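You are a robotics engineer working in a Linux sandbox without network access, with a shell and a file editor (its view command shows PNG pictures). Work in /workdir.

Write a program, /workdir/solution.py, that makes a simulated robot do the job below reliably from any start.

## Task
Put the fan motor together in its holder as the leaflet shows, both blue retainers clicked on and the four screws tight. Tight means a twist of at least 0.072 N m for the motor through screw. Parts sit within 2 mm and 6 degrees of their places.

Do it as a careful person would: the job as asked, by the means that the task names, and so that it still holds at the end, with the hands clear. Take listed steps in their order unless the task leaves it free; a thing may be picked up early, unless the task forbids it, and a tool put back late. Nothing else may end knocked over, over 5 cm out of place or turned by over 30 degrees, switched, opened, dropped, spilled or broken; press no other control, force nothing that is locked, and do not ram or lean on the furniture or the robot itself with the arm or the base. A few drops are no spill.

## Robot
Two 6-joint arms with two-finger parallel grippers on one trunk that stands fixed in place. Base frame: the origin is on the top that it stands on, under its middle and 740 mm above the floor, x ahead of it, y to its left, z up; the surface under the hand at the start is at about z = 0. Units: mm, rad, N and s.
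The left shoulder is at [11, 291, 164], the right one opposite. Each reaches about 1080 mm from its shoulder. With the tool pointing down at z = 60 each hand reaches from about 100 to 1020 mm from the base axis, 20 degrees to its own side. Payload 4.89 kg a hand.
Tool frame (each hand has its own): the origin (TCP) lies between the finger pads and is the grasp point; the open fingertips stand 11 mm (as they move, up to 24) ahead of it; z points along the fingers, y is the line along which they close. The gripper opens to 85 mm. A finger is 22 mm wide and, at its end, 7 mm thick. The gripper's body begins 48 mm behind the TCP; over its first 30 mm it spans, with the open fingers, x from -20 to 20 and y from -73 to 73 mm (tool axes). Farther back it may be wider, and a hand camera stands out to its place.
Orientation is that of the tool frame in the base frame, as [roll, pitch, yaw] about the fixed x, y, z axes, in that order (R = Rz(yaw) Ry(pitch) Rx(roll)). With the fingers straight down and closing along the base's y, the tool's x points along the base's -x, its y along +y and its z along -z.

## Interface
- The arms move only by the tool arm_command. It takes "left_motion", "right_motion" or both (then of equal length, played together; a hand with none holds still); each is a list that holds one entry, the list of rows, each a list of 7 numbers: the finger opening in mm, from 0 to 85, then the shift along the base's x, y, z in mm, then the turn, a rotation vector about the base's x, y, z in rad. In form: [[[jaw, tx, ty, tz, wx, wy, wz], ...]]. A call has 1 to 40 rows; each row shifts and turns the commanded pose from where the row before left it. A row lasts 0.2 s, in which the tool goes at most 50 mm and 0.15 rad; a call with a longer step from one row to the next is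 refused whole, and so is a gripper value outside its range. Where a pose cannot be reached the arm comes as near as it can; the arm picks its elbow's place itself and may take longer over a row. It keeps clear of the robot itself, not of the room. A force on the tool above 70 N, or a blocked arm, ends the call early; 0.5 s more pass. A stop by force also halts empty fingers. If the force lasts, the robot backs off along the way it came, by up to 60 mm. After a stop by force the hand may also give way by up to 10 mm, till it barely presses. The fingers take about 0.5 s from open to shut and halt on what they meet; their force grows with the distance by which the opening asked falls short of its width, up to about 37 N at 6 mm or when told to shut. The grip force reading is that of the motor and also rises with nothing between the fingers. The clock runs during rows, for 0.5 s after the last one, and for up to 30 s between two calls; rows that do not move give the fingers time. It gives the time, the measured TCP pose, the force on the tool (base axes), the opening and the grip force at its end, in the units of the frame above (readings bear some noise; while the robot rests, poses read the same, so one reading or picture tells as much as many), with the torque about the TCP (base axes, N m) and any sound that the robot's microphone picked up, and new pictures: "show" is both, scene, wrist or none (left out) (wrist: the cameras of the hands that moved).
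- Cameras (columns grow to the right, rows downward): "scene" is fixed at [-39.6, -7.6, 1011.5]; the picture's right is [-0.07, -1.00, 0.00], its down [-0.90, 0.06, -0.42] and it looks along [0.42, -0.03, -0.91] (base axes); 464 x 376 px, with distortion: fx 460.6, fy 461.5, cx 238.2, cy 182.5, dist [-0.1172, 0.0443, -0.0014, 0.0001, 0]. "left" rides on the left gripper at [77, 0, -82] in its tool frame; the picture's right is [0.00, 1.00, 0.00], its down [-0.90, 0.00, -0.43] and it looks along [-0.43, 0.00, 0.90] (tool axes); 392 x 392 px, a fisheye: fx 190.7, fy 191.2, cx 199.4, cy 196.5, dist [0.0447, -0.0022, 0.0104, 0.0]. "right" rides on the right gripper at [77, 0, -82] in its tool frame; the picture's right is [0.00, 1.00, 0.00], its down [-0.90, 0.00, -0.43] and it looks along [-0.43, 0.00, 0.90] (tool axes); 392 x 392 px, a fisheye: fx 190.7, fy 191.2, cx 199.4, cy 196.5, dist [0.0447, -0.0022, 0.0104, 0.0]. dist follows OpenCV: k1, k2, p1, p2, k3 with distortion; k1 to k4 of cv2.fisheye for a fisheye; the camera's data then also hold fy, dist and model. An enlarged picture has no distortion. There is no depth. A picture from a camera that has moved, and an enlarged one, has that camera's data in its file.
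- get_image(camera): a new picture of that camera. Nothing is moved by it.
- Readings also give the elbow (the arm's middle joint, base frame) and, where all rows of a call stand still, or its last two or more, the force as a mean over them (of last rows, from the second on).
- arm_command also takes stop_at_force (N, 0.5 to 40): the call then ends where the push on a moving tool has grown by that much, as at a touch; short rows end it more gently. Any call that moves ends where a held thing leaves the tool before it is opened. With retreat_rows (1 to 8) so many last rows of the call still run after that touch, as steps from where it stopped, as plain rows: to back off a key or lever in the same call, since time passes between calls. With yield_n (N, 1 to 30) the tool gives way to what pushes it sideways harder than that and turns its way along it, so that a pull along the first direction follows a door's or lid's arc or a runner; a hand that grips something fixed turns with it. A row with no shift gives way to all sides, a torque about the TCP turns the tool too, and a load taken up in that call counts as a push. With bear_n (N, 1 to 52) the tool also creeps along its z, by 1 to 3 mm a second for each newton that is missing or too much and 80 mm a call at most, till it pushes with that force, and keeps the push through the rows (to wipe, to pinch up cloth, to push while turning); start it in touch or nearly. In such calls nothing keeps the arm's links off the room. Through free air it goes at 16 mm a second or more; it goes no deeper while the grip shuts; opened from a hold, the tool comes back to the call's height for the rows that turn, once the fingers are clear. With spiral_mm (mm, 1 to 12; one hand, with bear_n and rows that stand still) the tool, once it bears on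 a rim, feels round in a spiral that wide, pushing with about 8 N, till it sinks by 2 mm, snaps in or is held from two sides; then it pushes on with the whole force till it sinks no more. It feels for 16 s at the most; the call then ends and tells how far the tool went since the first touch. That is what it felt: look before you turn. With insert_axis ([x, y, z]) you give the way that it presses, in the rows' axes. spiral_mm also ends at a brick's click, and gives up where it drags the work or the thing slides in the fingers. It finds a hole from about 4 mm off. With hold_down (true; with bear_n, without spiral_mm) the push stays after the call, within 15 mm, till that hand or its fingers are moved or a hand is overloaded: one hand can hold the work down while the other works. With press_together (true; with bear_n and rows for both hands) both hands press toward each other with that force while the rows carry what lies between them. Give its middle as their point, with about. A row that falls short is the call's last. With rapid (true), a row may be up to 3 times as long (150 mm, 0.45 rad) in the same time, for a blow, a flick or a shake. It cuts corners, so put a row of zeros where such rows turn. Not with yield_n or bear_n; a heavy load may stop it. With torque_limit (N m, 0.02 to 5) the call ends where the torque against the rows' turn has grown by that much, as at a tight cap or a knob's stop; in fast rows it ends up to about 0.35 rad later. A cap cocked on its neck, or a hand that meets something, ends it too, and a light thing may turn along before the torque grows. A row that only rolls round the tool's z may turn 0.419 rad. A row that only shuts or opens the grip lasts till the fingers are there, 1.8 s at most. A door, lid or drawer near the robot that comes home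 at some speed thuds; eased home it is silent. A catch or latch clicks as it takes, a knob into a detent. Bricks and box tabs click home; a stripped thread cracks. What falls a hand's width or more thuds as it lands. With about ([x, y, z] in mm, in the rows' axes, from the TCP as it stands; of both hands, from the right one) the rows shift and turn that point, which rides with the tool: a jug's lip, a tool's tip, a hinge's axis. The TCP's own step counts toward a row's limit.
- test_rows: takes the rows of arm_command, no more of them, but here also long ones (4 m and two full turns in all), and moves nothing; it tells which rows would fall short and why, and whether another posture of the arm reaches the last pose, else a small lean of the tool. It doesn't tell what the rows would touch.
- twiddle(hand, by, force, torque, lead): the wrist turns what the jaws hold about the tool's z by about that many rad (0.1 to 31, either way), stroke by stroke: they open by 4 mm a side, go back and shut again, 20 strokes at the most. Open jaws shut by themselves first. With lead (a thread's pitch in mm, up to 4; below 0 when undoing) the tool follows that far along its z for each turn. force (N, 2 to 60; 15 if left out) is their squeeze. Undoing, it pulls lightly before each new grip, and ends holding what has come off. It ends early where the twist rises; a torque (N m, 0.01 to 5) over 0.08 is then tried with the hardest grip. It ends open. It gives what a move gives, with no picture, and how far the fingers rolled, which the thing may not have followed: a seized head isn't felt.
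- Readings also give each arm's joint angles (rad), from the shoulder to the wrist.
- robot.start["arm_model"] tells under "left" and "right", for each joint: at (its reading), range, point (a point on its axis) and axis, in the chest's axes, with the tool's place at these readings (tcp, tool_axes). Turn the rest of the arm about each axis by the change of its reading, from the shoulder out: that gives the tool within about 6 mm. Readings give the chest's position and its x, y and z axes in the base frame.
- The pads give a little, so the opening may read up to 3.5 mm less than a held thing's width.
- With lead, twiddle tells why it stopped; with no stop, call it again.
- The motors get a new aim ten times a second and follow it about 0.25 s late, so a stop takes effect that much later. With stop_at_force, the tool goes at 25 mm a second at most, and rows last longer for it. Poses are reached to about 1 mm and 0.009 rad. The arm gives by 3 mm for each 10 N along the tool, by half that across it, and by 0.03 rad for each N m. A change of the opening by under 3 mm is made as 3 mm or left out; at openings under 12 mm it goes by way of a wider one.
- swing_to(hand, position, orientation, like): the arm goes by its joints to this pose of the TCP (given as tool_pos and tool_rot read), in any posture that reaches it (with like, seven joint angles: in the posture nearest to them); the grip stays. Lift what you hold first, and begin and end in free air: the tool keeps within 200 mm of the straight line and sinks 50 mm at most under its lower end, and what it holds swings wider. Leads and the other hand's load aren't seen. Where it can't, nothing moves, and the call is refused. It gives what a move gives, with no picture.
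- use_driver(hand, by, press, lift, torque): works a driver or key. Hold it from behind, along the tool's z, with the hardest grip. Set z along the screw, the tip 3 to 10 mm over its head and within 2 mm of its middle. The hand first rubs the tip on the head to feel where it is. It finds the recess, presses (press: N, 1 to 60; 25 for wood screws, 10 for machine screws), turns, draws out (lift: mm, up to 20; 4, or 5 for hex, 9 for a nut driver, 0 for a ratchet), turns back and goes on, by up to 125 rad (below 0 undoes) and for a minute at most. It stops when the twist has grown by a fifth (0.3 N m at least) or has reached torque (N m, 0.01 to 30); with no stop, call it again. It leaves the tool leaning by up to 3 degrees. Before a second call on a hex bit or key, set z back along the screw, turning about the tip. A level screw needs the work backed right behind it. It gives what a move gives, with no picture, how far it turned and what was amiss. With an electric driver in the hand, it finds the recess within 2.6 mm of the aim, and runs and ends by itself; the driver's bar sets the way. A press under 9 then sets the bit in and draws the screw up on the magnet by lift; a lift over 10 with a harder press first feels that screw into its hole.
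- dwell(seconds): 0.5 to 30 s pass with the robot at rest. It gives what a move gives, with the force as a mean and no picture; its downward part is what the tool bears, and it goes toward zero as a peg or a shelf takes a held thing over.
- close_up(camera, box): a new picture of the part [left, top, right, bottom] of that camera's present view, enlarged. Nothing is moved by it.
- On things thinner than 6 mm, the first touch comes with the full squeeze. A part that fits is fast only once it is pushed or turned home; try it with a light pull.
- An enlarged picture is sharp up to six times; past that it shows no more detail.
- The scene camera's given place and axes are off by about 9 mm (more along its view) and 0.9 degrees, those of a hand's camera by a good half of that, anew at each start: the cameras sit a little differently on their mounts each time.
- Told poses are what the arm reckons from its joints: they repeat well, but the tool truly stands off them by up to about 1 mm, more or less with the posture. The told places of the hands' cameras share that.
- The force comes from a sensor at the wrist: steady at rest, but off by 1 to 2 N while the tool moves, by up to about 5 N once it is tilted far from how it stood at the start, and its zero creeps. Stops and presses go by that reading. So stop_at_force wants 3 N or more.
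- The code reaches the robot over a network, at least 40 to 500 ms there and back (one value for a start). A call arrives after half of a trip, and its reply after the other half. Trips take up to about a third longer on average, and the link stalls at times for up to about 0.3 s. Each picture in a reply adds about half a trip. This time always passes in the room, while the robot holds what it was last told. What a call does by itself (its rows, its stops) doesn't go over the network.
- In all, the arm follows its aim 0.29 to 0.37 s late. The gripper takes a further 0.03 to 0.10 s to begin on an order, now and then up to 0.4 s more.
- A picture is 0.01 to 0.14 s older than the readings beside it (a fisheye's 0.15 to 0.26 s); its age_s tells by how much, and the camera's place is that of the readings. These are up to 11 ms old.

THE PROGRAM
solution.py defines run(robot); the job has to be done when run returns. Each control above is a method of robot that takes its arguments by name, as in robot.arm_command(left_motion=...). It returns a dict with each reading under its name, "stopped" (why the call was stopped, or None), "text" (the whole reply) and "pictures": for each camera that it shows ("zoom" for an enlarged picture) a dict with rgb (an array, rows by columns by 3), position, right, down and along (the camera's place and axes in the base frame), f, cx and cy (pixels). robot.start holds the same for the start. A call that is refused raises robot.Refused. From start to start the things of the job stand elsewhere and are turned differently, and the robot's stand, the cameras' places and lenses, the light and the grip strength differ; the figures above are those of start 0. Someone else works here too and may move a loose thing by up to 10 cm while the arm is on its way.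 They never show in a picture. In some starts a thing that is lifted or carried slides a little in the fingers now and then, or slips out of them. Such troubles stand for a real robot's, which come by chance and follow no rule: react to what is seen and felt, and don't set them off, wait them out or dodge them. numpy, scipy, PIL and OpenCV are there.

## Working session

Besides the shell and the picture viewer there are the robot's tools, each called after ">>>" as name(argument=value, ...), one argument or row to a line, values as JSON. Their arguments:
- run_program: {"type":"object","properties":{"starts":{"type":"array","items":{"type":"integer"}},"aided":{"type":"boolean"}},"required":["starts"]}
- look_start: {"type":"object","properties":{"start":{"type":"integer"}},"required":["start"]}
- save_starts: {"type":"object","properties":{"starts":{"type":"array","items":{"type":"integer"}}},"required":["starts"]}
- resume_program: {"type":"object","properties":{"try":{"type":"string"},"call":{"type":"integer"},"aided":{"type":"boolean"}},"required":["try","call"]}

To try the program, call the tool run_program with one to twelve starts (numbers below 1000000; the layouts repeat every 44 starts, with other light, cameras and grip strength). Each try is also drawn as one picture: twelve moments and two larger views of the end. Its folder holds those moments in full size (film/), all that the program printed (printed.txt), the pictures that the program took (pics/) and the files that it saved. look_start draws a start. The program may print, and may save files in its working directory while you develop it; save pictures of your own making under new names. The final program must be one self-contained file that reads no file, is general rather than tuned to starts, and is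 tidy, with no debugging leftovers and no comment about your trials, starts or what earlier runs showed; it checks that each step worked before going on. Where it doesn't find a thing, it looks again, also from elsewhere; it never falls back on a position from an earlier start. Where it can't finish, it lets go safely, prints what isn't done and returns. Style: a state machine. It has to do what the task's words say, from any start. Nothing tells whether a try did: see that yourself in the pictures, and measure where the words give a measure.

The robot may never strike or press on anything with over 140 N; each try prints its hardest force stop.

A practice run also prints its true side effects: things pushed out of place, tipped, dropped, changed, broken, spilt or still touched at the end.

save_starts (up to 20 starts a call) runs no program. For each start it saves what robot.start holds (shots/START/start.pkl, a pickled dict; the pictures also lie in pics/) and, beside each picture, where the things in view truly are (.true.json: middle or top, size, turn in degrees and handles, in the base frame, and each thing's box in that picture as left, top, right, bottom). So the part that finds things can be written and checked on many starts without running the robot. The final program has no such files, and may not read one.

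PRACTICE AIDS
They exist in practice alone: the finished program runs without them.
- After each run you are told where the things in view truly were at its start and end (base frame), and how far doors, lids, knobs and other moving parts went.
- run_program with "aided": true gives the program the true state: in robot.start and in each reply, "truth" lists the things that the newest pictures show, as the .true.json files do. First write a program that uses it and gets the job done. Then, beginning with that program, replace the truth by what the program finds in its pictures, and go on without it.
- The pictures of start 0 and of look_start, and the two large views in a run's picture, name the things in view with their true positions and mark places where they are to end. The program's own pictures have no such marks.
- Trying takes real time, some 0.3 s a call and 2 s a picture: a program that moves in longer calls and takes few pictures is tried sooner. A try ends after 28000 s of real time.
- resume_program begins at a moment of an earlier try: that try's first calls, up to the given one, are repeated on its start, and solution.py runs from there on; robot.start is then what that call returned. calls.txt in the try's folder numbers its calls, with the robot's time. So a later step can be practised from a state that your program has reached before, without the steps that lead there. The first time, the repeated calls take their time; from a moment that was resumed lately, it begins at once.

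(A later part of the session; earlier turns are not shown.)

```bash
cd /workdir && ls && wc -l src/* && cat src/a_geometry.py src/b_vision.py
```

```text
__pycache__
build.sh
dev
lg
pics
runs
shots
solution.py
src
start0
t.png
t2.png
tile.py
  167 src/a_geometry.py
  183 src/b_vision.py
  296 src/c_things.py
  279 src/d_hands.py
  534 src/e_bench.py
  257 src/f_job.py
 1716 total
import heapq
import itertools
from dataclasses import dataclass, replace
from enum import Enum

import cv2
import numpy as np
from numpy.lib.stride_tricks import sliding_window_view
from scipy.spatial.distance import cdist
from scipy.spatial.transform import Rotation

PI = np.pi
UP = np.array([0.0, 0.0, 1.0])


class Trouble(Exception):
    """A step did not go as planned; the state machine decides what follows."""


# ---------------------------------------------------------------- geometry
# A pose is a 4 x 4 matrix; lengths are in mm, angles in rad.

def norm(v):
    return float(np.linalg.norm(v))


def unit(v):
    return v / (np.linalg.norm(v, axis=-1, keepdims=True) + 1e-12)


def wrap(angle, period=2 * PI):
    return (angle + period / 2) % period - period / 2


def at(xy, z):
    return np.array([xy[0], xy[1], z], float)


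def turn(vector):
    return cv2.Rodrigues(np.array(vector, float))[0]


def posed(position, yaw=0.0, tilt=0.0):
    """The pose at position whose z is tilted towards the azimuth yaw."""
    pose = np.eye(4)
    pose[:3, :3], pose[:3, 3] = turn([0, 0, yaw]) @ turn([0, tilt, 0]), position
    return pose


def tool_pose(position, yaw, lean=0.0):
    """Fingers down, turned by yaw, then leant about their closing line (> 0: camera low)."""
    return posed(position, yaw, PI - lean)


def yaw_and_lean(tool):
    yaw = np.arctan2(-tool[0, 1], tool[1, 1])
    return yaw, np.arctan2(tool[0, 2] * np.cos(yaw) + tool[1, 2] * np.sin(yaw), -tool[2, 2])


def shifted(pose, shift):
    pose = pose.copy()
    pose[:3, 3] += shift
    return pose


def apply(pose, points):
    return np.asarray(points, float) @ pose[:3, :3].T + pose[:3, 3]


def inverse(pose):
    return np.linalg.inv(pose)


def nudged(pose, change, frame):
    """The pose shifted by change[:3] and turned by change[3:6], along and about frame's axes."""
    move = posed(change[:3])
    move[:3, :3] = turn(change[3:6])
    return frame @ move @ inverse(frame) @ pose


def yaw_of(pose):
    return np.arctan2(pose[1, 0], pose[0, 0])


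def tilt_of(pose):
    return np.arccos(np.clip(pose[2, 2], -1, 1))


def grid(*ranges):
    return np.array(list(itertools.product(*ranges)), float)


# An outline is an array of edge points, one row each: x, y, z and the edge's direction.

def circle(radius, z, centre=(0.0, 0.0), n=None):
    n = n or 4 * int(2.5 + radius / 2)
    a = 2 * PI * (np.arange(n) + 0.5) / n
    return np.stack([centre[0] + radius * np.cos(a), centre[1] + radius * np.sin(a),
                     np.full(n, z), -np.sin(a), np.cos(a), np.zeros(n)], 1)


def line(a, b, n=None):
    a, b = np.array(a, float), np.array(b, float)
    n = n or int(2 + norm(b - a) / 6)
    t = (np.arange(n)[:, None] + 0.5) / n
    return np.hstack([a + (b - a) * t, np.tile(unit(b - a), (n, 1))])


def rectangle(half_x, half_y, z, centre=(0.0, 0.0)):
    corners = [(centre[0] + i * half_x, centre[1] + k * half_y, z)
               for i, k in ((1, 1), (-1, 1), (-1, -1), (1, -1), (1, 1))]
    return np.vstack([line(a, b) for a, b in zip(corners, corners[1:])])


def placed(outline, pose):
    return np.hstack([apply(pose, outline[:, :3]), outline[:, 3:] @ pose[:3, :3].T])


def fourfold(*pieces):
    return np.vstack([placed(np.vstack(pieces), posed(0.0, k * PI / 2)) for k in range(4)])


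class Shape:
    """What a camera sees of a thing: fixed edges, and those of a solid of revolution about z,
    whose profile is a list of (radius, height) corners."""

    def __init__(self, *edges, profile=(), hidden=(), skin=None):
        self.profile = np.array(profile, float).reshape(-1, 2)
        rims = [circle(*corner) for corner in profile if corner[0] > 0 and corner not in hidden]
        self.edges = np.vstack([*edges, *rims])
        self.middle = self.edges[:, :3].mean(0)
        self.section = np.zeros((2300, 330), np.uint8)
        if profile:
            cv2.fillPoly(self.section, [np.int32(self.profile * 10 + 10.5)], 1)
            self.section = cv2.erode(self.section, np.ones((3, 3)))
        sides = zip(self.profile, np.roll(self.profile, 1, 0))
        self.skin = skin if skin is not None else np.vstack(
            [circle(*(a + b) / 2) for a, b in sides if norm(a - b) > 1 and a[0] + b[0] > 0])

    def showing(self, points, eye):
        steps = np.geomspace(0.4, 70, 24)[:, None]
        sight = points[:, None, :3] + unit(eye - points[:, None, :3]) * steps
        row = np.clip(sight[..., 2] * 10 + 10.5, 0, 2299).astype(int)
        column = np.clip(np.hypot(sight[..., 0], sight[..., 1]) * 10 + 10.5, 0, 329).astype(int)
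        return points[~self.section[row, column].any(1)]

    def outline(self, pose, eye):
        """The edges that show from eye with the thing at pose, in the thing's own frame."""
        eye = apply(inverse(pose), eye)
        pieces, distance = [self.edges], norm(eye[:2])
        for (r, low), (r2, high) in zip(self.profile, self.profile[1:]):
            if r == r2 and high > low + 2 and distance > r + 5:
                for a in np.arctan2(eye[1], eye[0]) + np.arccos(r / distance) * np.array([1, -1]):
                    ends = [(r * np.cos(a), r * np.sin(a), z) for z in (low, high)]
                    pieces.append(line(*ends, n=int(2 + (high - low) / 3)))
        return self.showing(np.vstack(pieces), eye)


def ring(inner, outer, height, inner_bevel, outer_bevel):
    i, o = inner_bevel, outer_bevel
    return Shape(profile=[(inner, i), (inner + i, 0), (outer - o, 0), (outer, o), (outer, height - o),
                          (outer - o, height), (inner + i, height), (inner, height - i)])


def block(half_x, half_y, height, *details):
    skin = rectangle(0.7 * half_x, 0.7 * half_y, height)
    return Shape(rectangle(half_x, half_y, height), *details, skin=skin)


# ---------------------------------------------------------------- pictures

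def fingertip(opening):
    """How far the fingertips stand ahead of the TCP."""
    return np.sqrt(57.5 ** 2 - (opening / 2 - 5.5) ** 2) - 33.0


def camera_pose(data):
    u, _, vt = np.linalg.svd(np.array([data["right"], data["down"], data["along"]], float).T)
    pose = posed(data["position"])
    pose[:3, :3] = u @ vt
    return pose


class Picture:
    """An enlarged picture of a hand's camera, with the hand's pose and opening at the time."""

    def __init__(self, data, hand):
        self.rgb = np.asarray(data["rgb"], np.float32)
        self.smooth = cv2.GaussianBlur(self.rgb, (0, 0), 0.7)
        self.f, self.centre = data["f"], np.array([data["cx"], data["cy"]])
        self.told, self.hand = camera_pose(data), hand
        self.told_tool, self.opening = hand.told, hand.opening
        self.correct()

    def correct(self):
        """Takes over the hand's present calibration."""
        self.tool = shifted(self.told_tool, self.hand.shift)
        self.camera = shifted(self.told, self.hand.shift - self.hand.bias) @ self.hand.mount
        self.eye = self.camera[:3, 3]

    def project(self, points):
        v = (np.asarray(points, float) - self.eye) @ self.camera[:3, :3]
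        return self.centre + self.f * v[..., :2] / np.maximum(v[..., 2:], 1.0)

    def pixel_size(self, point):
        return norm(point - self.eye) / self.f

    def inside(self, pixels):
        return ((pixels > 1) & (pixels < np.array(self.rgb.shape[1::-1]) - 2)).all(-1)

    def shows(self, points):
        """Which points are in the picture and not behind the hand's own fingers."""
        tool = inverse(self.tool)
        p, eye = apply(tool, points)[:, None], apply(tool, self.eye)
        share = (p[..., :1] - np.array([[-11], [0], [11]])) / (p[..., :1] - eye[0] + 1e-6)
        sight = p + (eye - p) * np.clip(share, 0, 1)
        back = fingertip(self.opening) - sight[..., 2]
        aside = np.abs(sight[..., 1]) - self.opening / 2
        finger = (back > -1) & (aside > -0.3) & (aside < np.where(back > 17, 33, 9))
        behind = ((finger | (back > 68)) & (np.abs(sight[..., 0]) < 11.1)).any(1)
        return self.inside(self.project(points)) & ~behind

    def outline(self, shape, pose):
        outline = shape.outline(pose, self.eye)
        return outline[self.shows(apply(pose, outline[:, :3]))]

    def sample(self, pixels):
        q = np.asarray(pixels, np.float32)
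        return cv2.remap(self.smooth, q[..., 0], q[..., 1], cv2.INTER_LINEAR,
                         borderMode=cv2.BORDER_REPLICATE)

    def edges(self, outline, reach):
        """For each outline point the edge found across it: its pixel, normal and weight."""
        uv = self.project(outline[:, :3])
        along = unit(self.project(outline[:, :3] + 0.1 * outline[:, 3:]) - uv)
        normal = along[:, ::-1] * [-1, 1]
        steps = np.arange(-reach - 1, reach + 1.01, 0.5)
        across = uv[:, None] + normal[:, None] * steps[None, :, None]
        profile = sum(self.sample(across + along[:, None] * side) for side in (-1.5, 0, 1.5)) / 3
        slope = np.linalg.norm(profile[:, 2:] - profile[:, :-2], axis=2)
        peak = (slope[:, 1:-1] >= slope[:, 2:]) & (slope[:, 1:-1] > slope[:, :-2])
        score = slope[:, 1:-1] * peak * np.exp(-0.5 * (steps[2:-2] / (0.7 * reach)) ** 2)
        i, k = np.arange(len(uv)), score.argmax(1) + 1
        a, b, c = slope[i, k - 1], slope[i, k], slope[i, k + 1]
        shift = steps[k + 1] + 0.5 * np.clip(0.5 * (a - c) / np.minimum(a - 2 * b + c, -1e-6), -1, 1)
        contrast = b / (profile[i, k + 1].mean(1) + 20)
        weight = (score.max(1) > 0) * (contrast > 0.04) * np.minimum(contrast / 0.15, 1)
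        return uv + normal * shift[:, None], normal, weight

    def edge_field(self, pixels, spacing):
        """The edges at a grid of pixels that lie spacing apart: complex numbers whose angle is
        twice that of the edge's normal, and whose length is near 1 on a clear edge."""
        blurred = cv2.GaussianBlur(self.rgb, (0, 0), max(0.4 * spacing, 0.5))
        image = cv2.remap(blurred, *np.float32(pixels).transpose(2, 0, 1), cv2.INTER_LINEAR)
        first, second = (cv2.Sobel(np.log(image + 25), cv2.CV_32F, *order, scale=1 / 8)
                         for order in ((0, 1), (1, 0)))
        gradient = first + 1j * second
        valid = cv2.erode(np.uint8(self.inside(pixels)), np.ones((3, 3)))
        return valid * (gradient ** 2).sum(2) / ((np.abs(gradient) ** 2).sum(2) + 0.003)

    def tint(self, shape, pose):
        """The thing's colour against the table round it: redness, yellowness and brightness."""
        skin = apply(pose, shape.showing(shape.skin, apply(inverse(pose), self.eye))[:, :3])
        radius = np.linalg.norm(shape.edges[:, :2], axis=1).max()
        table = np.vstack([circle(radius + gap, 0, pose[:2, 3])[:, :3] for gap in (6, 14, 30)])
        colours = [np.log(self.sample(self.project(p[self.shows(p)])[None])[0] + 12)
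                   if self.shows(p).any() else np.zeros((1, 3)) for p in (skin, table)]
        own, ground = (c @ np.array([[1, -1, 0], [0, 1, -1], [0, 1, 0]]).T for c in colours)
        ground = ground[ground[:, :2].sum(1) <= np.median(ground[:, :2].sum(1))]
        return np.median(own, 0) - np.median(ground, 0)


def adjust(pictures, shape, pose_of, spread, reaches, near=0.8):
    """Finds the parameters (0 give or take spread) that lay the shape on the pictures' edges.

    Returns them, and the share of the outline that then lies near an edge (pixels)."""
    spread = np.array(spread, float)
    free, x, share = np.flatnonzero(spread), np.zeros(len(spread)), 0.0
    for reach in reaches:
        pose = pose_of(x)
        outlines = [(picture, picture.outline(shape, pose)) for picture in pictures]
        seen = [(picture, outline[:, :3], *picture.edges(placed(outline, pose), reach))
                for picture, outline in outlines if len(outline) > 8]
        if not seen:
            return x, 0.0

        def misses(x):
            pose = pose_of(x)
            return np.concatenate([((picture.project(apply(pose, points)) - pixel) * normal).sum(1)
                                   for picture, points, pixel, normal, _ in seen])

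        found, miss = np.concatenate([s[4] for s in seen]), misses(x)
        slopes = 100 * np.stack([misses(x + trial / 100) - miss for trial in np.diag(spread)[free]], 1)
        step = np.zeros(len(free))
        for _ in range(6):
            weight = 0.3 * found / (1 + ((miss + slopes @ step) / max(0.4, reach / 5)) ** 2)
            step = -np.linalg.solve((slopes.T * weight) @ slopes + np.eye(len(free)),
                                    (slopes.T * weight) @ miss + x[free] / spread[free])
        x[free] += step * spread[free]
        share = float(np.mean(np.sqrt(found) * (np.abs(misses(x)) < near)))
    return x, share


def fit(pictures, shape, pose, spread, reach=1.5, frame=None):
    """The shape's pose, from a guess that is within reach (mm), and the share of its edges found.

    spread: how far the guess may be off along and about the axes of frame."""
    frame = posed(apply(pose, shape.middle)) if frame is None else frame
    size = pictures[0].pixel_size(apply(pose, shape.middle))
    reaches = [*np.geomspace(max(reach / size, 2), 2, 5), max(1.5, 0.25 / size)]
    x, share = adjust(pictures, shape, lambda x: nudged(pose, x, frame), spread, reaches,
                      max(0.8, 0.2 / size))
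    return nudged(pose, x, frame), share


def search(picture, shape, poses, half, scale, count=1):
    """Slides each of the poses level by up to half; gives the best (score, pose) of count places."""
    n, eye, centre = int(half / scale), picture.eye, apply(poses[0], shape.middle)
    traces = []
    for pose in poses:
        whole = placed(shape.outline(pose, eye), pose)
        outline = whole[whole[:, 2] < 0.3 * centre[2] + 0.7 * eye[2]]
        p, q = (eye + (v - eye) * (centre[2] - eye[2]) / (v[:, 2:] - eye[2])
                for v in (outline[:, :3], outline[:, :3] + 0.1 * outline[:, 3:]))
        weights = np.complex64(-(unit((q - p)[:, :2]) @ [1, -1j]) ** 2 / len(whole))
        traces.append((np.rint((p - centre)[:, :2] / scale).astype(int), weights))
    margin = max(np.abs(cells).max(initial=0) for cells, _ in traces)
    steps = np.arange(-margin - n, margin + n + 1) * scale
    level = centre + np.stack(np.meshgrid(steps, steps, [0.0], indexing="ij"), -1)[:, :, 0]
    field = picture.edge_field(picture.project(level), scale / picture.pixel_size(centre))
    windows = sliding_window_view(np.complex64(field), (2 * n + 1, 2 * n + 1))
    scores = np.array([np.tensordot(weights, windows[tuple((cells + margin).T)], 1).real
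                       for cells, weights in traces])
    best = scores.max(0)
    peaks = np.argwhere(best == cv2.dilate(best, np.ones((9, 9))))
    return [(float(best[i, k]), shifted(poses[scores[:, i, k].argmax()], at([i - n, k - n], 0) * scale))
            for i, k in peaks[np.argsort(-best[tuple(peaks.T)])[:count]]]


def rate(picture, shape, pose, moves, scale):
    """How well the outline lies on the picture's edges after each of many small moves of the pose."""
    spacing = max(scale / picture.pixel_size(apply(pose, shape.middle)), 1)
    columns, rows = (np.arange(0, size, spacing) for size in picture.rgb.shape[1::-1])
    field = picture.edge_field(np.stack(np.meshgrid(columns, rows), -1), spacing)
    outline = placed(picture.outline(shape, pose), pose)
    p, q = (picture.project(v @ moves[:, :3, :3].transpose(0, 2, 1) + moves[:, None, :3, 3])
            for v in (outline[:, :3], outline[:, :3] + 0.1 * outline[:, 3:]))
    cells = np.clip(np.rint(p / spacing), 0, [len(columns) - 1, len(rows) - 1]).astype(int)
    match = -(unit(q - p) @ [-1j, 1]) ** 2 * field[cells[..., 1], cells[..., 0]]
    return match.real.sum(1) / max(len(outline), 20)
```

```bash
cd /workdir && cat src/c_things.py
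```

```text
# ---------------------------------------------------------------- the things of the job
# A thing's frame has its origin in the middle of its foot and z along its axis.

@dataclass
class Grip:
    """How a part is taken: its width, the heights on its axis at which the pads may begin, how far
    they reach past that, the angles between the fingers and the axis in which it can be fitted,
    the opening asked, the room left between the fingers while they come down, how much farther
    the pads may reach when it is only put aside, how much more of a heavy shaft they must cover,
    how far it gives, and the step between the yaws that suit it."""
    width: float
    heights: tuple
    depth: float
    angles: tuple = (0.0,)
    squeeze: float = 0.0
    spare: float = 9.0
    deeper: float = 0.0
    beyond: float = 0.0
    give: float = 2.6
    yaw_step: float = PI / 12


@dataclass
class Solid:
    """A box about z or, with no half_y, a tube. With corner there are four, that far out on x and y."""
    half_x: float
    half_y: float
    bottom: float
    top: float
    bore: float = -np.inf
    corner: float = 0.0

    def distance(self, points):
        level, z = np.abs(points[..., :2]) - self.corner, points[..., 2:]
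        if self.half_y:
            level = level - (self.half_x, self.half_y)
        else:
            radius = np.linalg.norm(level, axis=-1, keepdims=True)
            level = np.maximum(radius - self.half_x, self.bore - radius)
        out = np.concatenate([level, np.maximum(self.bottom - z, z - self.top)], -1)
        return np.linalg.norm(np.maximum(out, 0), axis=-1) + np.minimum(out.max(-1), 0)

    def points(self):
        x, y = self.half_x + self.corner, (self.half_y or self.half_x) + self.corner
        return grid(np.linspace(-x, x, 3 + int(x / 7)), np.linspace(-y, y, 3 + int(y / 7)),
                    np.linspace(self.bottom, self.top, 2 + int((self.top - self.bottom) / 20)))


def tube(radius, bottom, top, **options):
    return Solid(radius, 0, bottom, top, **options)


@dataclass(eq=False)
class Kind:
    """A sort of thing. solids: what it fills; period: its symmetry about z (0: round); tint: bounds
    on its redness, yellowness and brightness against the table; rests: the (tilt, height of its
    origin) in which it may lie, the usual ones first; head: what shows of it when it stands in a
    hole. A thing without a grip stays where it is."""
    name: str
    shape: Shape
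    solids: list
    period: float = 0.0
    tint: tuple = ((-9, -9, -9), (9, 9, 9))
    grip: Grip = None
    rests: tuple = ((0.0, 0.0),)
    usual: int = 1
    head: Shape = None

    def __post_init__(self):
        self.points = np.vstack([solid.points() for solid in self.solids])
        self.radius, self.height = self.points[:, :2].max(), self.points[:, 2].max()
        self.span = np.hypot(self.radius, self.radius if self.period else self.height / 2)


@dataclass(eq=False)
class Thing:
    kind: Kind
    pose: np.ndarray
    score: float = 1.0

    @property
    def middle(self):
        return apply(self.pose, [0, 0, self.kind.height / 2])

    @property
    def bottom(self):
        return apply(self.pose, self.kind.points)[:, 2].min()

    @property
    def top(self):
        return apply(self.pose, self.kind.points)[:, 2].max()

    @property
    def upright(self):
        return tilt_of(self.pose) < 0.05

    @property
    def seated(self):
        """Whether it is a long thing that stands in a hole."""
        return self.upright and self.kind.head is not None

    def distance(self, points):
        """How far the points are from the thing (below 0 inside)."""
        points = apply(inverse(self.pose), points)
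        return np.min([solid.distance(points) for solid in self.kind.solids], 0)


def ring_kind(name, shape, tint, grip, tilts=(0, 90, 20, 40, 60)):
    radius, height = shape.profile.max(0)
    rests = [(t, radius * np.sin(t) + height * max(-np.cos(t), 0)) for t in np.radians(tilts)]
    grip = replace(grip, deeper=grip.heights[0] - grip.depth - 0.5)
    return Kind(name, shape, [tube(radius, 0, height)], 0.0, tint, grip, rests)


def shield(top, *edges):
    """An end shield: the edges of a quarter of it, and its bearing cup, whose rim is at top."""
    cup = [(4.75, top - 15), (15, top - 15), (15, top - 0.45), (14.55, top), (13.2, top),
           (12.5, top - 0.8), (12.5, top - 5), (5.7, top - 5), (4.75, top - 5.9)]
    slot = rectangle(4, 11, top - 10.9, (23, 0))
    return Shape(fourfold(slot, *edges), profile=cup, hidden=[cup[k] for k in (0, 1, 3, 5, 6)])


HOLES = 24.5 * np.array([[1, 1], [-1, -1], [-1, 1], [1, -1]])
WOOD = ((0.15, 0.25, -1.2), (1.1, 1.3, 9))
GREY = ((-0.2, -0.2, -9), (0.3, 0.3, 9))
SLANTS = tuple(np.radians([45, 60, 30]))

HOLDER = Kind(    # a camera that is not yet calibrated sees it too high or too low
    "holder", block(55, 55, 30, circle(5.85, 30, n=32), fourfold(circle(3.6, 30.2, (49, 49)))),
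    [Solid(55, 55, 0, 31), Solid(44, 44, 0, 35)], PI / 2, WOOD,
    rests=[(0.0, z) for z in (0, 8, -8, 16, -16, 24, -24)], usual=7)
SCREW_BLOCK = Kind("screw block", block(15, 62, 32), [Solid(15, 62, 0, 32)], PI, WOOD)
ROTOR_STAND = Kind("rotor stand", block(28, 28, 40, circle(4.3, 40)), [Solid(28, 28, 0, 40)], PI / 2, WOOD)
IN_STAND = [(0, 92), (12, 92), (25, 124), (24.9, 226), (0, 226)]    # the orange driver, which hides part of it
DRIVER_STAND = Kind(
    "driver stand", Shape(rectangle(35, 53, 69.5), profile=IN_STAND, hidden=IN_STAND,
                          skin=np.vstack([circle(15, 226.5), circle(25.5, 150)])),
    [Solid(35, 53, 0, 70)], PI, ((0.58, 0.25, -9), (9, 9, 9)))
BATTEN = Kind("batten", block(45, 5.5, 9), [Solid(45, 5.5, 0, 9)], PI, WOOD)
SHEET = [(-5, -210, 110), (-5, -210, 4), (-5, 210, 4), (-5, 210, 110)]
LEAFLET = Kind("leaflet", Shape(*map(line, SHEET, SHEET[1:]), skin=line((-5, -200, 8), (-5, 200, 8))),
               [Solid(5, 212, 0, 324), Solid(20, 212, 70, 324)], 2 * PI, ((0.06, 0.06, -9), (9, 9, 9)),
               rests=[(np.radians(35), 0.0)])
POST = Kind("camera post", None, [tube(110, 0, 100), tube(40, 0, 1000)])
ARM_BASE = Kind("arm's base", None, [tube(98, 0, 210)])
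WALL = Kind("wall", None, [Solid(65, 700, 0, 1000)])
WALLS = [posed([480, 0, 0]), posed([0, 675, 0], PI / 2), posed([0, -675, 0], PI / 2)]    # from the holder

REAR_SHIELD = Kind(
    "rear end shield",
    shield(15, line([34, -16, 4.1], [34, 16, 4.1]), circle(5.9, 29.7, HOLES[0]), circle(2.35, 29.3, HOLES[0])),
    [Solid(34, 34, 0, 4.5), tube(15, 0, 10), tube(15, 0, 15, bore=12.5), tube(6, 0, 34, corner=24.5)],
    PI / 2, GREY, Grip(29, (15,), 8.5))
FRONT_SHIELD = Kind(
    "front end shield", shield(35, line([34, -28, 24.1], [34, 28, 24.1]), circle(2.75, 24.1, HOLES[0])),
    [Solid(34, 34, 0, 24.5), tube(15, 0, 30), tube(15, 0, 35, bore=12.5)],
    PI / 2, GREY, Grip(29, (35,), 8.5))
WINDING = [(19.5, 31), (28, 31), (28, 37), (25.5, 41), (22, 41), (19.5, 37)]
STATOR = Kind(
    "stator", Shape(fourfold(line([31, -26, 30.6], [31, 26, 30.6]), circle(2.8, 30.6, HOLES[0])),
                    profile=WINDING, hidden=WINDING, skin=circle(24, 41.5)),
    [Solid(31, 31, 0, 31), tube(28, 0, 42, bore=19)], PI / 2, ((0.4, 0.2, -9), (9, 9, 9)), Grip(62, (31,), 14, spare=12, yaw_step=PI / 2))
SHAFT = [(0, 0), (2.7, 0), (4, 1.4), (4, 51.6), (15.8, 51.6), (17, 53.1), (17, 71.7), (15.8, 73.2),
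         (4, 73.2), (4, 154.6), (2.7, 156), (0, 156)]
ROTOR = Kind(
    "rotor", Shape(profile=SHAFT, hidden=[SHAFT[k] for k in (1, 3, 4, 7, 8, 10)]),
    [tube(4, 0, 156), tube(17, 51.5, 73.5)], 0.0, GREY,
    Grip(8, (114, 106, 122), 12, SLANTS, spare=16, beyond=12),
    [(PI / 2, 17), (np.radians(98.5), 27.2), (np.radians(77), 4),
     *((tilt, 4 * np.sin(tilt)) for tilt in np.radians([7, 20, 35, 50, 65]))], usual=2,
    head=Shape(profile=[(0, 135), (4, 135), *SHAFT[-3:]], hidden=[(4, 135)]))
SCREW_HEAD = [(4.5, 47.7), (4.5, 50.4), (3.3, 52), (0, 52)]
SCREW = Kind(
    "screw", Shape(profile=[(0, 0), (1.5, 0), (2.1, 0.6), (2.1, 47.7), *SCREW_HEAD]),
    [tube(2.1, 0, 52), tube(4.5, 47.7, 52)], 0.0, GREY, Grip(8.8, (52,), 8, (0.0, *SLANTS)),
    [(np.radians(87.2), 2.1)], head=Shape(profile=[(0, 47.7), *SCREW_HEAD]))
PATCH = [(-21.1, y, z) for y, z in ((13.2, 124.8), (13.2, 189.5), (-13.2, 189.5), (-13.2, 124.8))]
LABEL = np.vstack([line(a, b, 16) for a, b in zip(PATCH, PATCH[1:] + PATCH[:1])])
CROSS = fourfold(line([1.1, 1.1, 220], [5, 1.1, 220], 5), line([1.1, -1.1, 220], [5, -1.1, 220], 5))
BODY = [(3.1, 86), (12, 92), (21, 118), (20.9, 220), (0, 220)]
DRIVER = Kind(
    "driver", Shape(LABEL, profile=[(0, 0), (0.5, 0), (2.5, 5), (2.5, 19), (3.1, 19), *BODY],
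                    hidden=[(2.5, 19), (3.1, 19), *BODY]),
    [tube(3.2, 0, 86), tube(22, 86, 220)], 2 * PI, grip=Grip(42, (220,), 42, spare=18, yaw_step=2 * PI),
    head=Shape(LABEL, CROSS, skin=CROSS))
CAP = [(13, 0), (15, 0), (15, 9.05), (14.55, 9.5), (10.5, 9.5), (10.5, 10.6), (10.1, 11), (8.9, 11),
       (8.5, 10.4), (8.5, 9.5), (5.5, 9.5), (4.75, 8.7), (4.75, 8), (5.3, 7.5), (13, 7.5)]
RETAINER = ring_kind("retainer", Shape(profile=CAP, hidden=[CAP[k] for k in (3, 4, 6, 7, 9, 10)]),
                     ((-9, -9, -9), (0.06, -0.03, 9)), Grip(29.7, (9.5,), 6.5),
                     (0, 90, 180, 20, 40, 60, 160, 135))
BUSH = ring_kind("bush", ring(4.25, 7, 12, 0.9, 0.45), ((0.15, 0.3, -1.5), (0.9, 9, 0.3)), Grip(14, (12,), 5.7))
FELT = ring_kind("felt ring", ring(7.4, 12, 10, 0.8, 0.45), ((0.05, 0.25, -0.5), (0.4, 9, 9)),
                 Grip(23.3, (10,), 3.8, squeeze=22.85, give=4.5))
WASHER = ring_kind("washer", ring(4.3, 8, 4, 0.8, 0.4), ((0.35, -0.2, -9), (9, 0.3, 9)),
                   Grip(16, (4,), 3.5, squeeze=13, spare=7))
SLEEVE = ring_kind("sleeve", ring(4.3, 7, 10, 0.8, 0.4), ((-0.2, -0.2, -9), (0.25, 0.22, -0.15)),
                   Grip(13.8, (10,), 5))

SEATS = {DRIVER_STAND: (DRIVER, [posed([0, 0, 6], -PI / 2)]),
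         SCREW_BLOCK: (SCREW, [posed([0, y, 4]) for y in (45, 15, -15, -45)])}
FIXTURES = [DRIVER_STAND, SCREW_BLOCK, ROTOR_STAND, BATTEN]
LOOSE = [STATOR, FRONT_SHIELD, REAR_SHIELD, ROTOR, RETAINER, FELT, WASHER, BUSH, SLEEVE, SCREW]


def resting_poses(kind, rests, scale):
    """The ways the kind may lie, each with its middle over the origin."""
    poses = []
    for tilt, z in rests:
        sweep = kind.span * (1 if kind.period else np.sin(tilt)) if kind.grip else 0
        period = kind.period if tilt == 0 else 2 * PI
        for yaw in np.arange(0, period, min(3.2 * scale / sweep, 0.5)) if sweep else [0.0]:
            pose = posed([0, 0, z], yaw, tilt)
            poses.append(shifted(pose, -at(Thing(kind, pose).middle, 0)))
    return poses


def looseness(kind, pose):
    """How far a thing that lies about like pose may be off it: along x, y, z, then about them."""
    if not kind.grip:
        return 3, 3, 0, 0, 0, 0.01
    if tilt_of(pose) < 0.01:
        return 3, 3, 0, 0, 0, 0.1 * bool(kind.period)
    return 3, 3, 0.3, 0.02, 0.02, 0.1


def spot(picture, kind, centre, half, rests, count=1):
    """The likeliest things of the kind whose middle is within half of centre."""
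    scale = max(min(kind.span / 24, 1.8), min(picture.pixel_size(at(centre, 0)), 0.8))
    poses = [shifted(pose, at(centre, 0)) for pose in resting_poses(kind, rests, scale)]
    things = []
    for score, pose in search(picture, kind.shape, poses, half + scale, scale, count):
        if score > 0.25:
            reach = 2 * scale
            if kind is ROTOR:    # the shine on its shaft misleads a fit that begins far off
                middle = posed(Thing(kind, pose).middle)
                swung = [nudged(pose, [0, 0, 0, 0, 0, yaw], middle) for yaw in np.linspace(-0.05, 0.05, 9)]
                (score, pose), reach = search(picture, kind.shape, swung, 6, 0.7)[0], 1.2
            pose, share = fit([picture], kind.shape, pose, looseness(kind, pose), reach)
            tint = picture.tint(kind.shape, pose)
            if ((tint > kind.tint[0]) & (tint < kind.tint[1])).all():
                things.append(Thing(kind, pose, (score + share) / 2))
    return things


def right_way_round(pictures, pose):
    """The rotor looks much the same end for end about its core, but for the end of its long shaft."""
    return max((pose, pose @ posed([0, 0, 124.8], 0, PI)),
               key=lambda pose: max(rate(p, ROTOR.head, pose, np.eye(4)[None], 2)[0] for p in pictures))


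def locate(pictures, kind, centre, half, floors):
    """The things of the kind that two pictures show within half of centre, lying in any way on or
    near one of the floors; the likeliest first."""
    things = []
    for (picture, other), (tilt, z), floor in itertools.product(
            itertools.permutations(pictures), kind.rests, floors):
        for thing in spot(picture, kind, centre, half, [(tilt, z + floor)]):
            if kind is ROTOR:
                thing.pose = right_way_round(pictures, thing.pose)
            ray = unit(picture.eye - thing.middle)
            moves = np.array([posed(ray * step) for step in np.arange(-12, 12.1, 0.75)])
            rates = rate(other, kind.shape, thing.pose, moves, min(kind.span / 24, 2))
            spread = (3, 3, 3, 0.15, 0.15, 0.15) if tilt and kind.grip else (3, 3, 3, 0, 0, 0.1 * bool(kind.period))
            pose, share = fit(pictures, kind.shape, moves[rates.argmax()] @ thing.pose, spread, 2.0)
            if not tilt and (pose[2, 3] < 3 or not kind.grip):
                pose, share = fit(pictures, kind.shape, posed(at(pose[:3, 3], 0), yaw_of(pose)), looseness(kind, pose))
            things.append(Thing(kind, pose, (thing.score + rates.max() + share) / 3))
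    things = [thing for thing in things if thing.bottom > -4]
    return sorted(things, key=lambda thing: -thing.score - 0.05 * thing.upright)


def measure(pictures, kind, pose, half, spread):
    """The thing that stands within half of pose, turned about the same way."""
    shape = kind.head if kind.head and tilt_of(pose) < 0.05 else kind.shape
    scale = max(min(kind.radius / 20, 1.0), pictures[0].pixel_size(apply(pose, shape.middle)))
    score, pose = search(pictures[0], shape, [pose], half, scale)[0]
    pose, share = fit(pictures, shape, pose, spread, 3 * scale)
    return Thing(kind, pose, (score + share) / 2)


def follow(picture, held):
    """The held thing as the picture shows it: where it was, or slid along the pads."""
    kind, tool = held.kind, picture.tool
    pads = tool @ posed([0, 0, fingertip(picture.opening) - kind.grip.depth / 2])
    spread = 1.5, 0.5, 0.2, 0.01, 0.02 * (kind.height > 45), 0.03 * bool(kind.period)
    pose, share = fit([picture], kind.shape, held.pose, spread, 2.0, pads)
    slides = grid(np.arange(-9, 9.1, 0.3), [0], np.arange(-6, 9.1, 0.3) if kind.span > 30 else [0])
    moves, far = np.array([posed(tool[:3, :3] @ slide) for slide in slides]), np.abs(slides).max(1) > 1.3
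    shape = kind.head if kind in (SCREW, DRIVER) else kind.shape
    rates, start = max(((rate(picture, shape, start, moves, 0.25), start) for start in (pose, held.pose)),
                       key=lambda pair: pair[0].max())
    if rates[far].max() > rates[~far].max() + 0.1:
        pose, share = fit([picture], kind.shape, moves[rates.argmax()] @ start, spread, 1.0, pads)
    return Thing(kind, pose, share)
```

```bash
cd /workdir && cat src/d_hands.py
```

```text
# ---------------------------------------------------------------- hands
# Balls are rows of x, y, z and radius.

PALM = np.array([[0, 0, -95, 48], [0, 0, -140, 48], [0, 0, -190, 48], [50, 0, -92, 26], [77, 0, -82, 28]])


def finger_balls(opening):
    across = opening / 2 + np.array([1, 6.5])
    return grid(np.linspace(-10, 10, 6), [*across, *-across], fingertip(opening) - np.array([1, 5, 11, 17]), [1])


def gripper_balls(opening):
    """Balls that fill the gripper and its camera, in the tool's frame."""
    half = opening / 2
    links = grid([-5, 5], half + np.array([7, 17, 25]), fingertip(opening) - np.array([26, 36, 46]), [8])
    side = np.vstack([links, grid([0], [20, max(half + 15, 45)], [-45, -65], [22])])
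    return np.vstack([finger_balls(opening), side, side * [1, -1, 1, 1], PALM])


def balls_at(centres, radius):
    return np.hstack([centres, np.full((len(centres), 1), radius)])


def carried(balls, pose):
    return np.hstack([apply(pose, balls[:, :3]), balls[:, 3:]])


def lowest(balls):
    return (balls[:, 2] - balls[:, 3]).min()


def gap(balls, things):
    return min([(thing.distance(balls[:, :3]) - balls[:, 3]).min() for thing in things], default=np.inf)


def apart(balls, others):
    return (cdist(balls[:, :3], others[:, :3]) - balls[:, 3:] - others[:, 3]).min()


@dataclass(eq=False)
class Posture:
    """Where the arm points, how its wrist is rolled, and balls that fill its two halves."""
    heading: float
    roll: float
    upper: np.ndarray
    lower: np.ndarray


class Hand:
    """One arm with its gripper and camera. Poses are in the frame that both hands share."""

    def __init__(self, robot, side):
        self.robot, self.side, self.reply = robot, side, robot.start
        self.outward = 1 if side == "left" else -1
        self.base = np.add(robot.start["chest position"], robot.start["arm_model"][side]["point"][0])
        self.mount, self.bias, self.shift = np.eye(4), np.zeros(3), np.zeros(3)
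        self.lens = robot.start["pictures"][side]
        self.lens_pose = inverse(self.told) @ camera_pose(self.lens)
        self.jaw = 85.0
        self.load = None    # the thing in the fingers, with its pose in the tool's frame
        self.heard = ""
        self.park = tool_pose([450, 260 * self.outward, 560], 0)
        posture = self.posture(self.park)
        self.parked = np.vstack([posture.upper, posture.lower, carried(gripper_balls(85), self.park)])

    @property
    def told(self):
        pose = posed(self.reply[f"{self.side}_tool_pos"])
        pose[:3, :3] = Rotation.from_euler("xyz", self.reply[f"{self.side}_tool_rot"]).as_matrix()
        return pose

    @property
    def pose(self):
        return shifted(self.told, self.shift)

    @property
    def opening(self):
        return float(self.reply[f"{self.side}_gripper_width"])

    @property
    def push(self):
        """The upward force on the tool."""
        return float(self.reply[f"{self.side}_ft_force"][2])

    def spans(self, kind):
        """Whether the fingers stand as they would on a thing of the kind."""
        return -kind.grip.give < self.opening - kind.grip.width < 2

    @property
    def slack(self):
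        """Whether the fingers press on nothing."""
        return self.reply[f"{self.side}_grip_force"] < 0.35

    @property
    def tips(self):
        """The height of the fingers' lowest point."""
        return lowest(carried(finger_balls(self.opening), self.pose))

    @property
    def foot(self):
        """Where the foot of the held thing is."""
        return (self.pose @ self.load.pose)[:3, 3]

    def posture(self, tool):
        """How the arm stands with its tool at that pose; None out of reach."""
        wrist = tool[:3, 3] - 242 * tool[:3, 2]
        out = (wrist - self.base)[:2]
        if norm(out) < 170:
            return None
        heading = np.arctan2(out[1], out[0]) + self.outward * np.arcsin(134 / norm(out))
        ahead, left = turn([0, 0, heading]).T[:2]
        inward = -self.outward * left
        knuckle = wrist - 100 * unit(np.cross(tool[:3, 2], left))
        x, z = (knuckle - self.base) @ ahead, knuckle[2] - self.base[2]
        length = np.hypot(x, z)
        roll = np.arctan2(-left @ tool[:3, 0], left @ tool[:3, 1])
        if not 145 < length < 800 or abs(roll) > 3.02:
            return None
        rise = np.arctan2(z, x) + np.arccos((425 ** 2 + length ** 2 - 392 ** 2) / (2 * 425 * length))
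        elbow = self.base + 425 * (np.cos(rise) * ahead + np.sin(rise) * UP)
        upper = np.vstack([balls_at(self.base + np.outer([70, 138], inward), 82),
                           balls_at(np.linspace(self.base, elbow, 10) + 138 * inward, 72)])
        forearm = np.linspace(elbow + 7 * inward, knuckle - 127 * inward, 7)
        return Posture(heading, roll, upper, balls_at(np.vstack([forearm, knuckle, wrist]), 60))

    def balls(self):
        """Balls that fill the gripper and its load, or the fingers' next place, in the tool's frame."""
        balls = gripper_balls(self.opening)
        if self.load:
            return np.vstack([balls, balls_at(apply(self.load.pose, self.load.kind.points), 0)])
        return np.vstack([balls, gripper_balls(self.jaw)]) if abs(self.jaw - self.opening) > 3 else balls

    @property
    def bottom(self):
        """The height of the lowest point of the gripper and its load."""
        return lowest(carried(self.balls(), self.pose))

    def effort(self, tool):
        """What a pose costs: the way there, a stretched or cramped arm, a wrist near its stop."""
        posture = self.posture(tool)
        way = np.abs(self.coordinates(tool) - self.coordinates(self.pose)) @ [0.002, 0.002, 0, 0.7, 0.7]
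        reach = norm((posture.lower[-1, :3] - self.base)[:2])
        return (way + max(reach - 450, 0) / 50 + max(260 - reach, 0) / 15
                + 15 * max(abs(posture.roll) - 2.5, 0))

    def coordinates(self, tool):
        """x, y, z, the yaw counted the way that keeps the wrist within its range, and the lean."""
        yaw, lean = yaw_and_lean(tool)
        out, posture = tool[:3, 3] - self.base, self.posture(tool)
        near = posture.heading + posture.roll if posture else np.arctan2(out[1], out[0])
        return np.array([*tool[:3, 3], near + wrap(yaw - near), lean])

    def path(self, corners, step, swing=0.13):
        """Tool poses through the corners, at most step (mm) and swing (rad) apart."""
        poses = corners[:1]
        for a, b in itertools.pairwise(map(self.coordinates, corners)):
            n = int(max(1, np.ceil(norm((b - a)[:3]) / step), np.ceil(np.abs(b - a)[3:].sum() / swing)))
            poses += [tool_pose(v[:3], *v[3:]) for v in np.linspace(a, b, n + 1)[1:]]
        return poses

    def rows(self, corners, step, swing=0.13):
        return [[float(v) for v in (self.jaw, *(b - a)[:3, 3],
                                    *Rotation.from_matrix(b[:3, :3] @ a[:3, :3].T).as_rotvec())]
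                for a, b in itertools.pairwise(self.path([self.pose, *corners], step, swing))]

    def steps(self, shift, step):
        n = int(np.ceil(norm(shift) / step)) or 1
        return [[float(v) for v in (self.jaw, *(shift / n), 0, 0, 0)] for _ in range(n)]

    def still(self, count):
        return self.steps(np.zeros(3), 1) * count

    def objection(self, corners):
        """Why the robot could not go through the corners; empty if it could."""
        text = self.robot.test_rows(**{f"{self.side}_motion": [self.rows(corners, 120, 0.5)[:40]]})["text"]
        return text if "fall short" in text else ""

    def note(self, reply):
        self.reply = reply
        self.heard += str(reply.get("heard") or "")
        return reply["stopped"] or ""

    def play(self, rows, **options):
        """Returns whether a touch ended the rows; any other stop is trouble."""
        for first in range(0, len(rows), 40):
            motion = {f"{self.side}_motion": [rows[first:first + 40]]}
            stopped = self.note(self.robot.arm_command(**motion, **options))
            eased = "left the tool" in stopped    # also said when a soft thing springs back
            if self.load and (eased and self.slack or not self.spans(self.load.kind)):
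                name, self.load = self.load.kind.name, None
                raise Trouble(f"the {name} slipped out of the {self.side} hand")
            if eased or "as much as was asked" in stopped:
                return not eased
            if stopped:
                raise Trouble(f"the {self.side} hand was stopped: {stopped}")
        return False

    def move(self, *corners):
        """Goes through the corners, with a short halt at each so that none is cut."""
        self.play(self.rows([corner for corner in corners for _ in range(2)], 28))
        if norm((self.pose - corners[-1])[:3, 3]) > 8:
            raise Trouble(f"the {self.side} hand fell short of its aim")

    def slide(self, shift, step=15.0):
        self.play(self.steps(shift, step) + self.still(1))

    def feel(self, shift, force, step):
        """Moves by shift, or till it touches with force; returns whether it touched.
        The force reading jumps at times, so an early touch must come twice at one place."""
        goal, before = self.pose[:3, 3] + shift, np.inf
        while self.play(self.steps(goal - self.pose[:3, 3], step), stop_at_force=force):
            left = norm(goal - self.pose[:3, 3])
            if left < 3.5 or before - left < 1.2:
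                return True
            before, step = left, min(step, 2)
        return False

    def settle(self, target, point=(0, 0, 0), tolerance=0.45):
        """Brings point (in the tool's frame) to target with small corrections."""
        for gain in (1, 1, 0.7, 0.5, 0.5):
            miss = target - apply(self.pose, point)
            if norm(miss[:2]) < tolerance and abs(miss[2]) < 1:
                return
            self.slide(gain * miss)

    def grip(self, opening):
        self.jaw = float(min(opening, 85))
        self.play(self.still(2))

    def look(self, point, radius):
        """An enlarged picture of what lies within radius of point."""
        lens, v = self.lens, apply(inverse(self.pose @ self.lens_pose @ self.mount), point)
        off_axis = max(norm(v[:2]), 1e-6)
        angle = np.arctan2(off_axis, v[2])
        angle *= 1 + sum(k * angle ** (2 * i + 2) for i, k in enumerate(lens["dist"]))
        middle = np.array([lens["cx"], lens["cy"]]) + lens["f"] * angle * v[:2] / off_axis
        size = np.array(np.shape(lens["rgb"])[1::-1])
        half = np.clip(lens["f"] * np.arctan(radius / norm(v)), size[0] / 12, size[0] / 2.6)
        middle = np.clip(middle, half, size - half)
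        box = [int(round(k)) for k in (*(middle - half), *(middle + half))]
        return Picture(self.robot.close_up(camera=self.side, box=box)["pictures"]["zoom"], self)

    def calibrate(self, pictures, holder):
        """Fits the camera's mount to pictures of the holder taken all round; returns its pose."""
        far = pictures[:3]
        self.bias = at(np.mean([(p.told - p.told_tool @ self.lens_pose)[:2, 3] for p in far], 0), 0)
        places = np.array([thing.pose[:3, 3] for picture in far
                           for thing in spot(picture, HOLDER, holder[:3, 3], 30, HOLDER.rests)])
        if len(places) < 3:
            raise Trouble(f"the {self.side} camera does not see the holder")
        holder = posed(at(places.mean(0), 0))
        offsets = [(holder[:3, 3] - place) @ p.camera[:3, :3] for place, p in zip(places, far)]
        mount = self.mount @ posed(np.mean(offsets, 0))

        def pose_of(x):
            self.mount = mount @ nudged(np.eye(4), x[:6], np.eye(4))
            for picture in pictures:
                picture.correct()
            return nudged(holder, [x[6], x[7], 0, 0, 0, x[8]], holder)

        spread = [6, 6, 8, 0.01, 0.01, 0.01, 10, 10, 0.01]
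        x, share = adjust(pictures, HOLDER.shape, pose_of, spread, [14, 10, 6, 4, 2.5, 2, 2])
        if share < 0.5:
            self.mount = np.eye(4)
            raise Trouble(f"the {self.side} camera does not agree with the holder")
        return pose_of(x)

    def check_load(self):
        """Measures how the held thing sits in the fingers."""
        kind = self.load.kind
        held = Thing(kind, self.pose @ self.load.pose)
        held = follow(self.look(held.middle, kind.span + 10), held)
        if held.score < (0.39 if kind is SCREW else 0.48):
            if held.score < 0.3 and self.slack:
                self.load = None
            raise Trouble(f"the {kind.name} is not where the fingers took it")
        self.load = Thing(kind, inverse(self.pose) @ held.pose, held.score)
```

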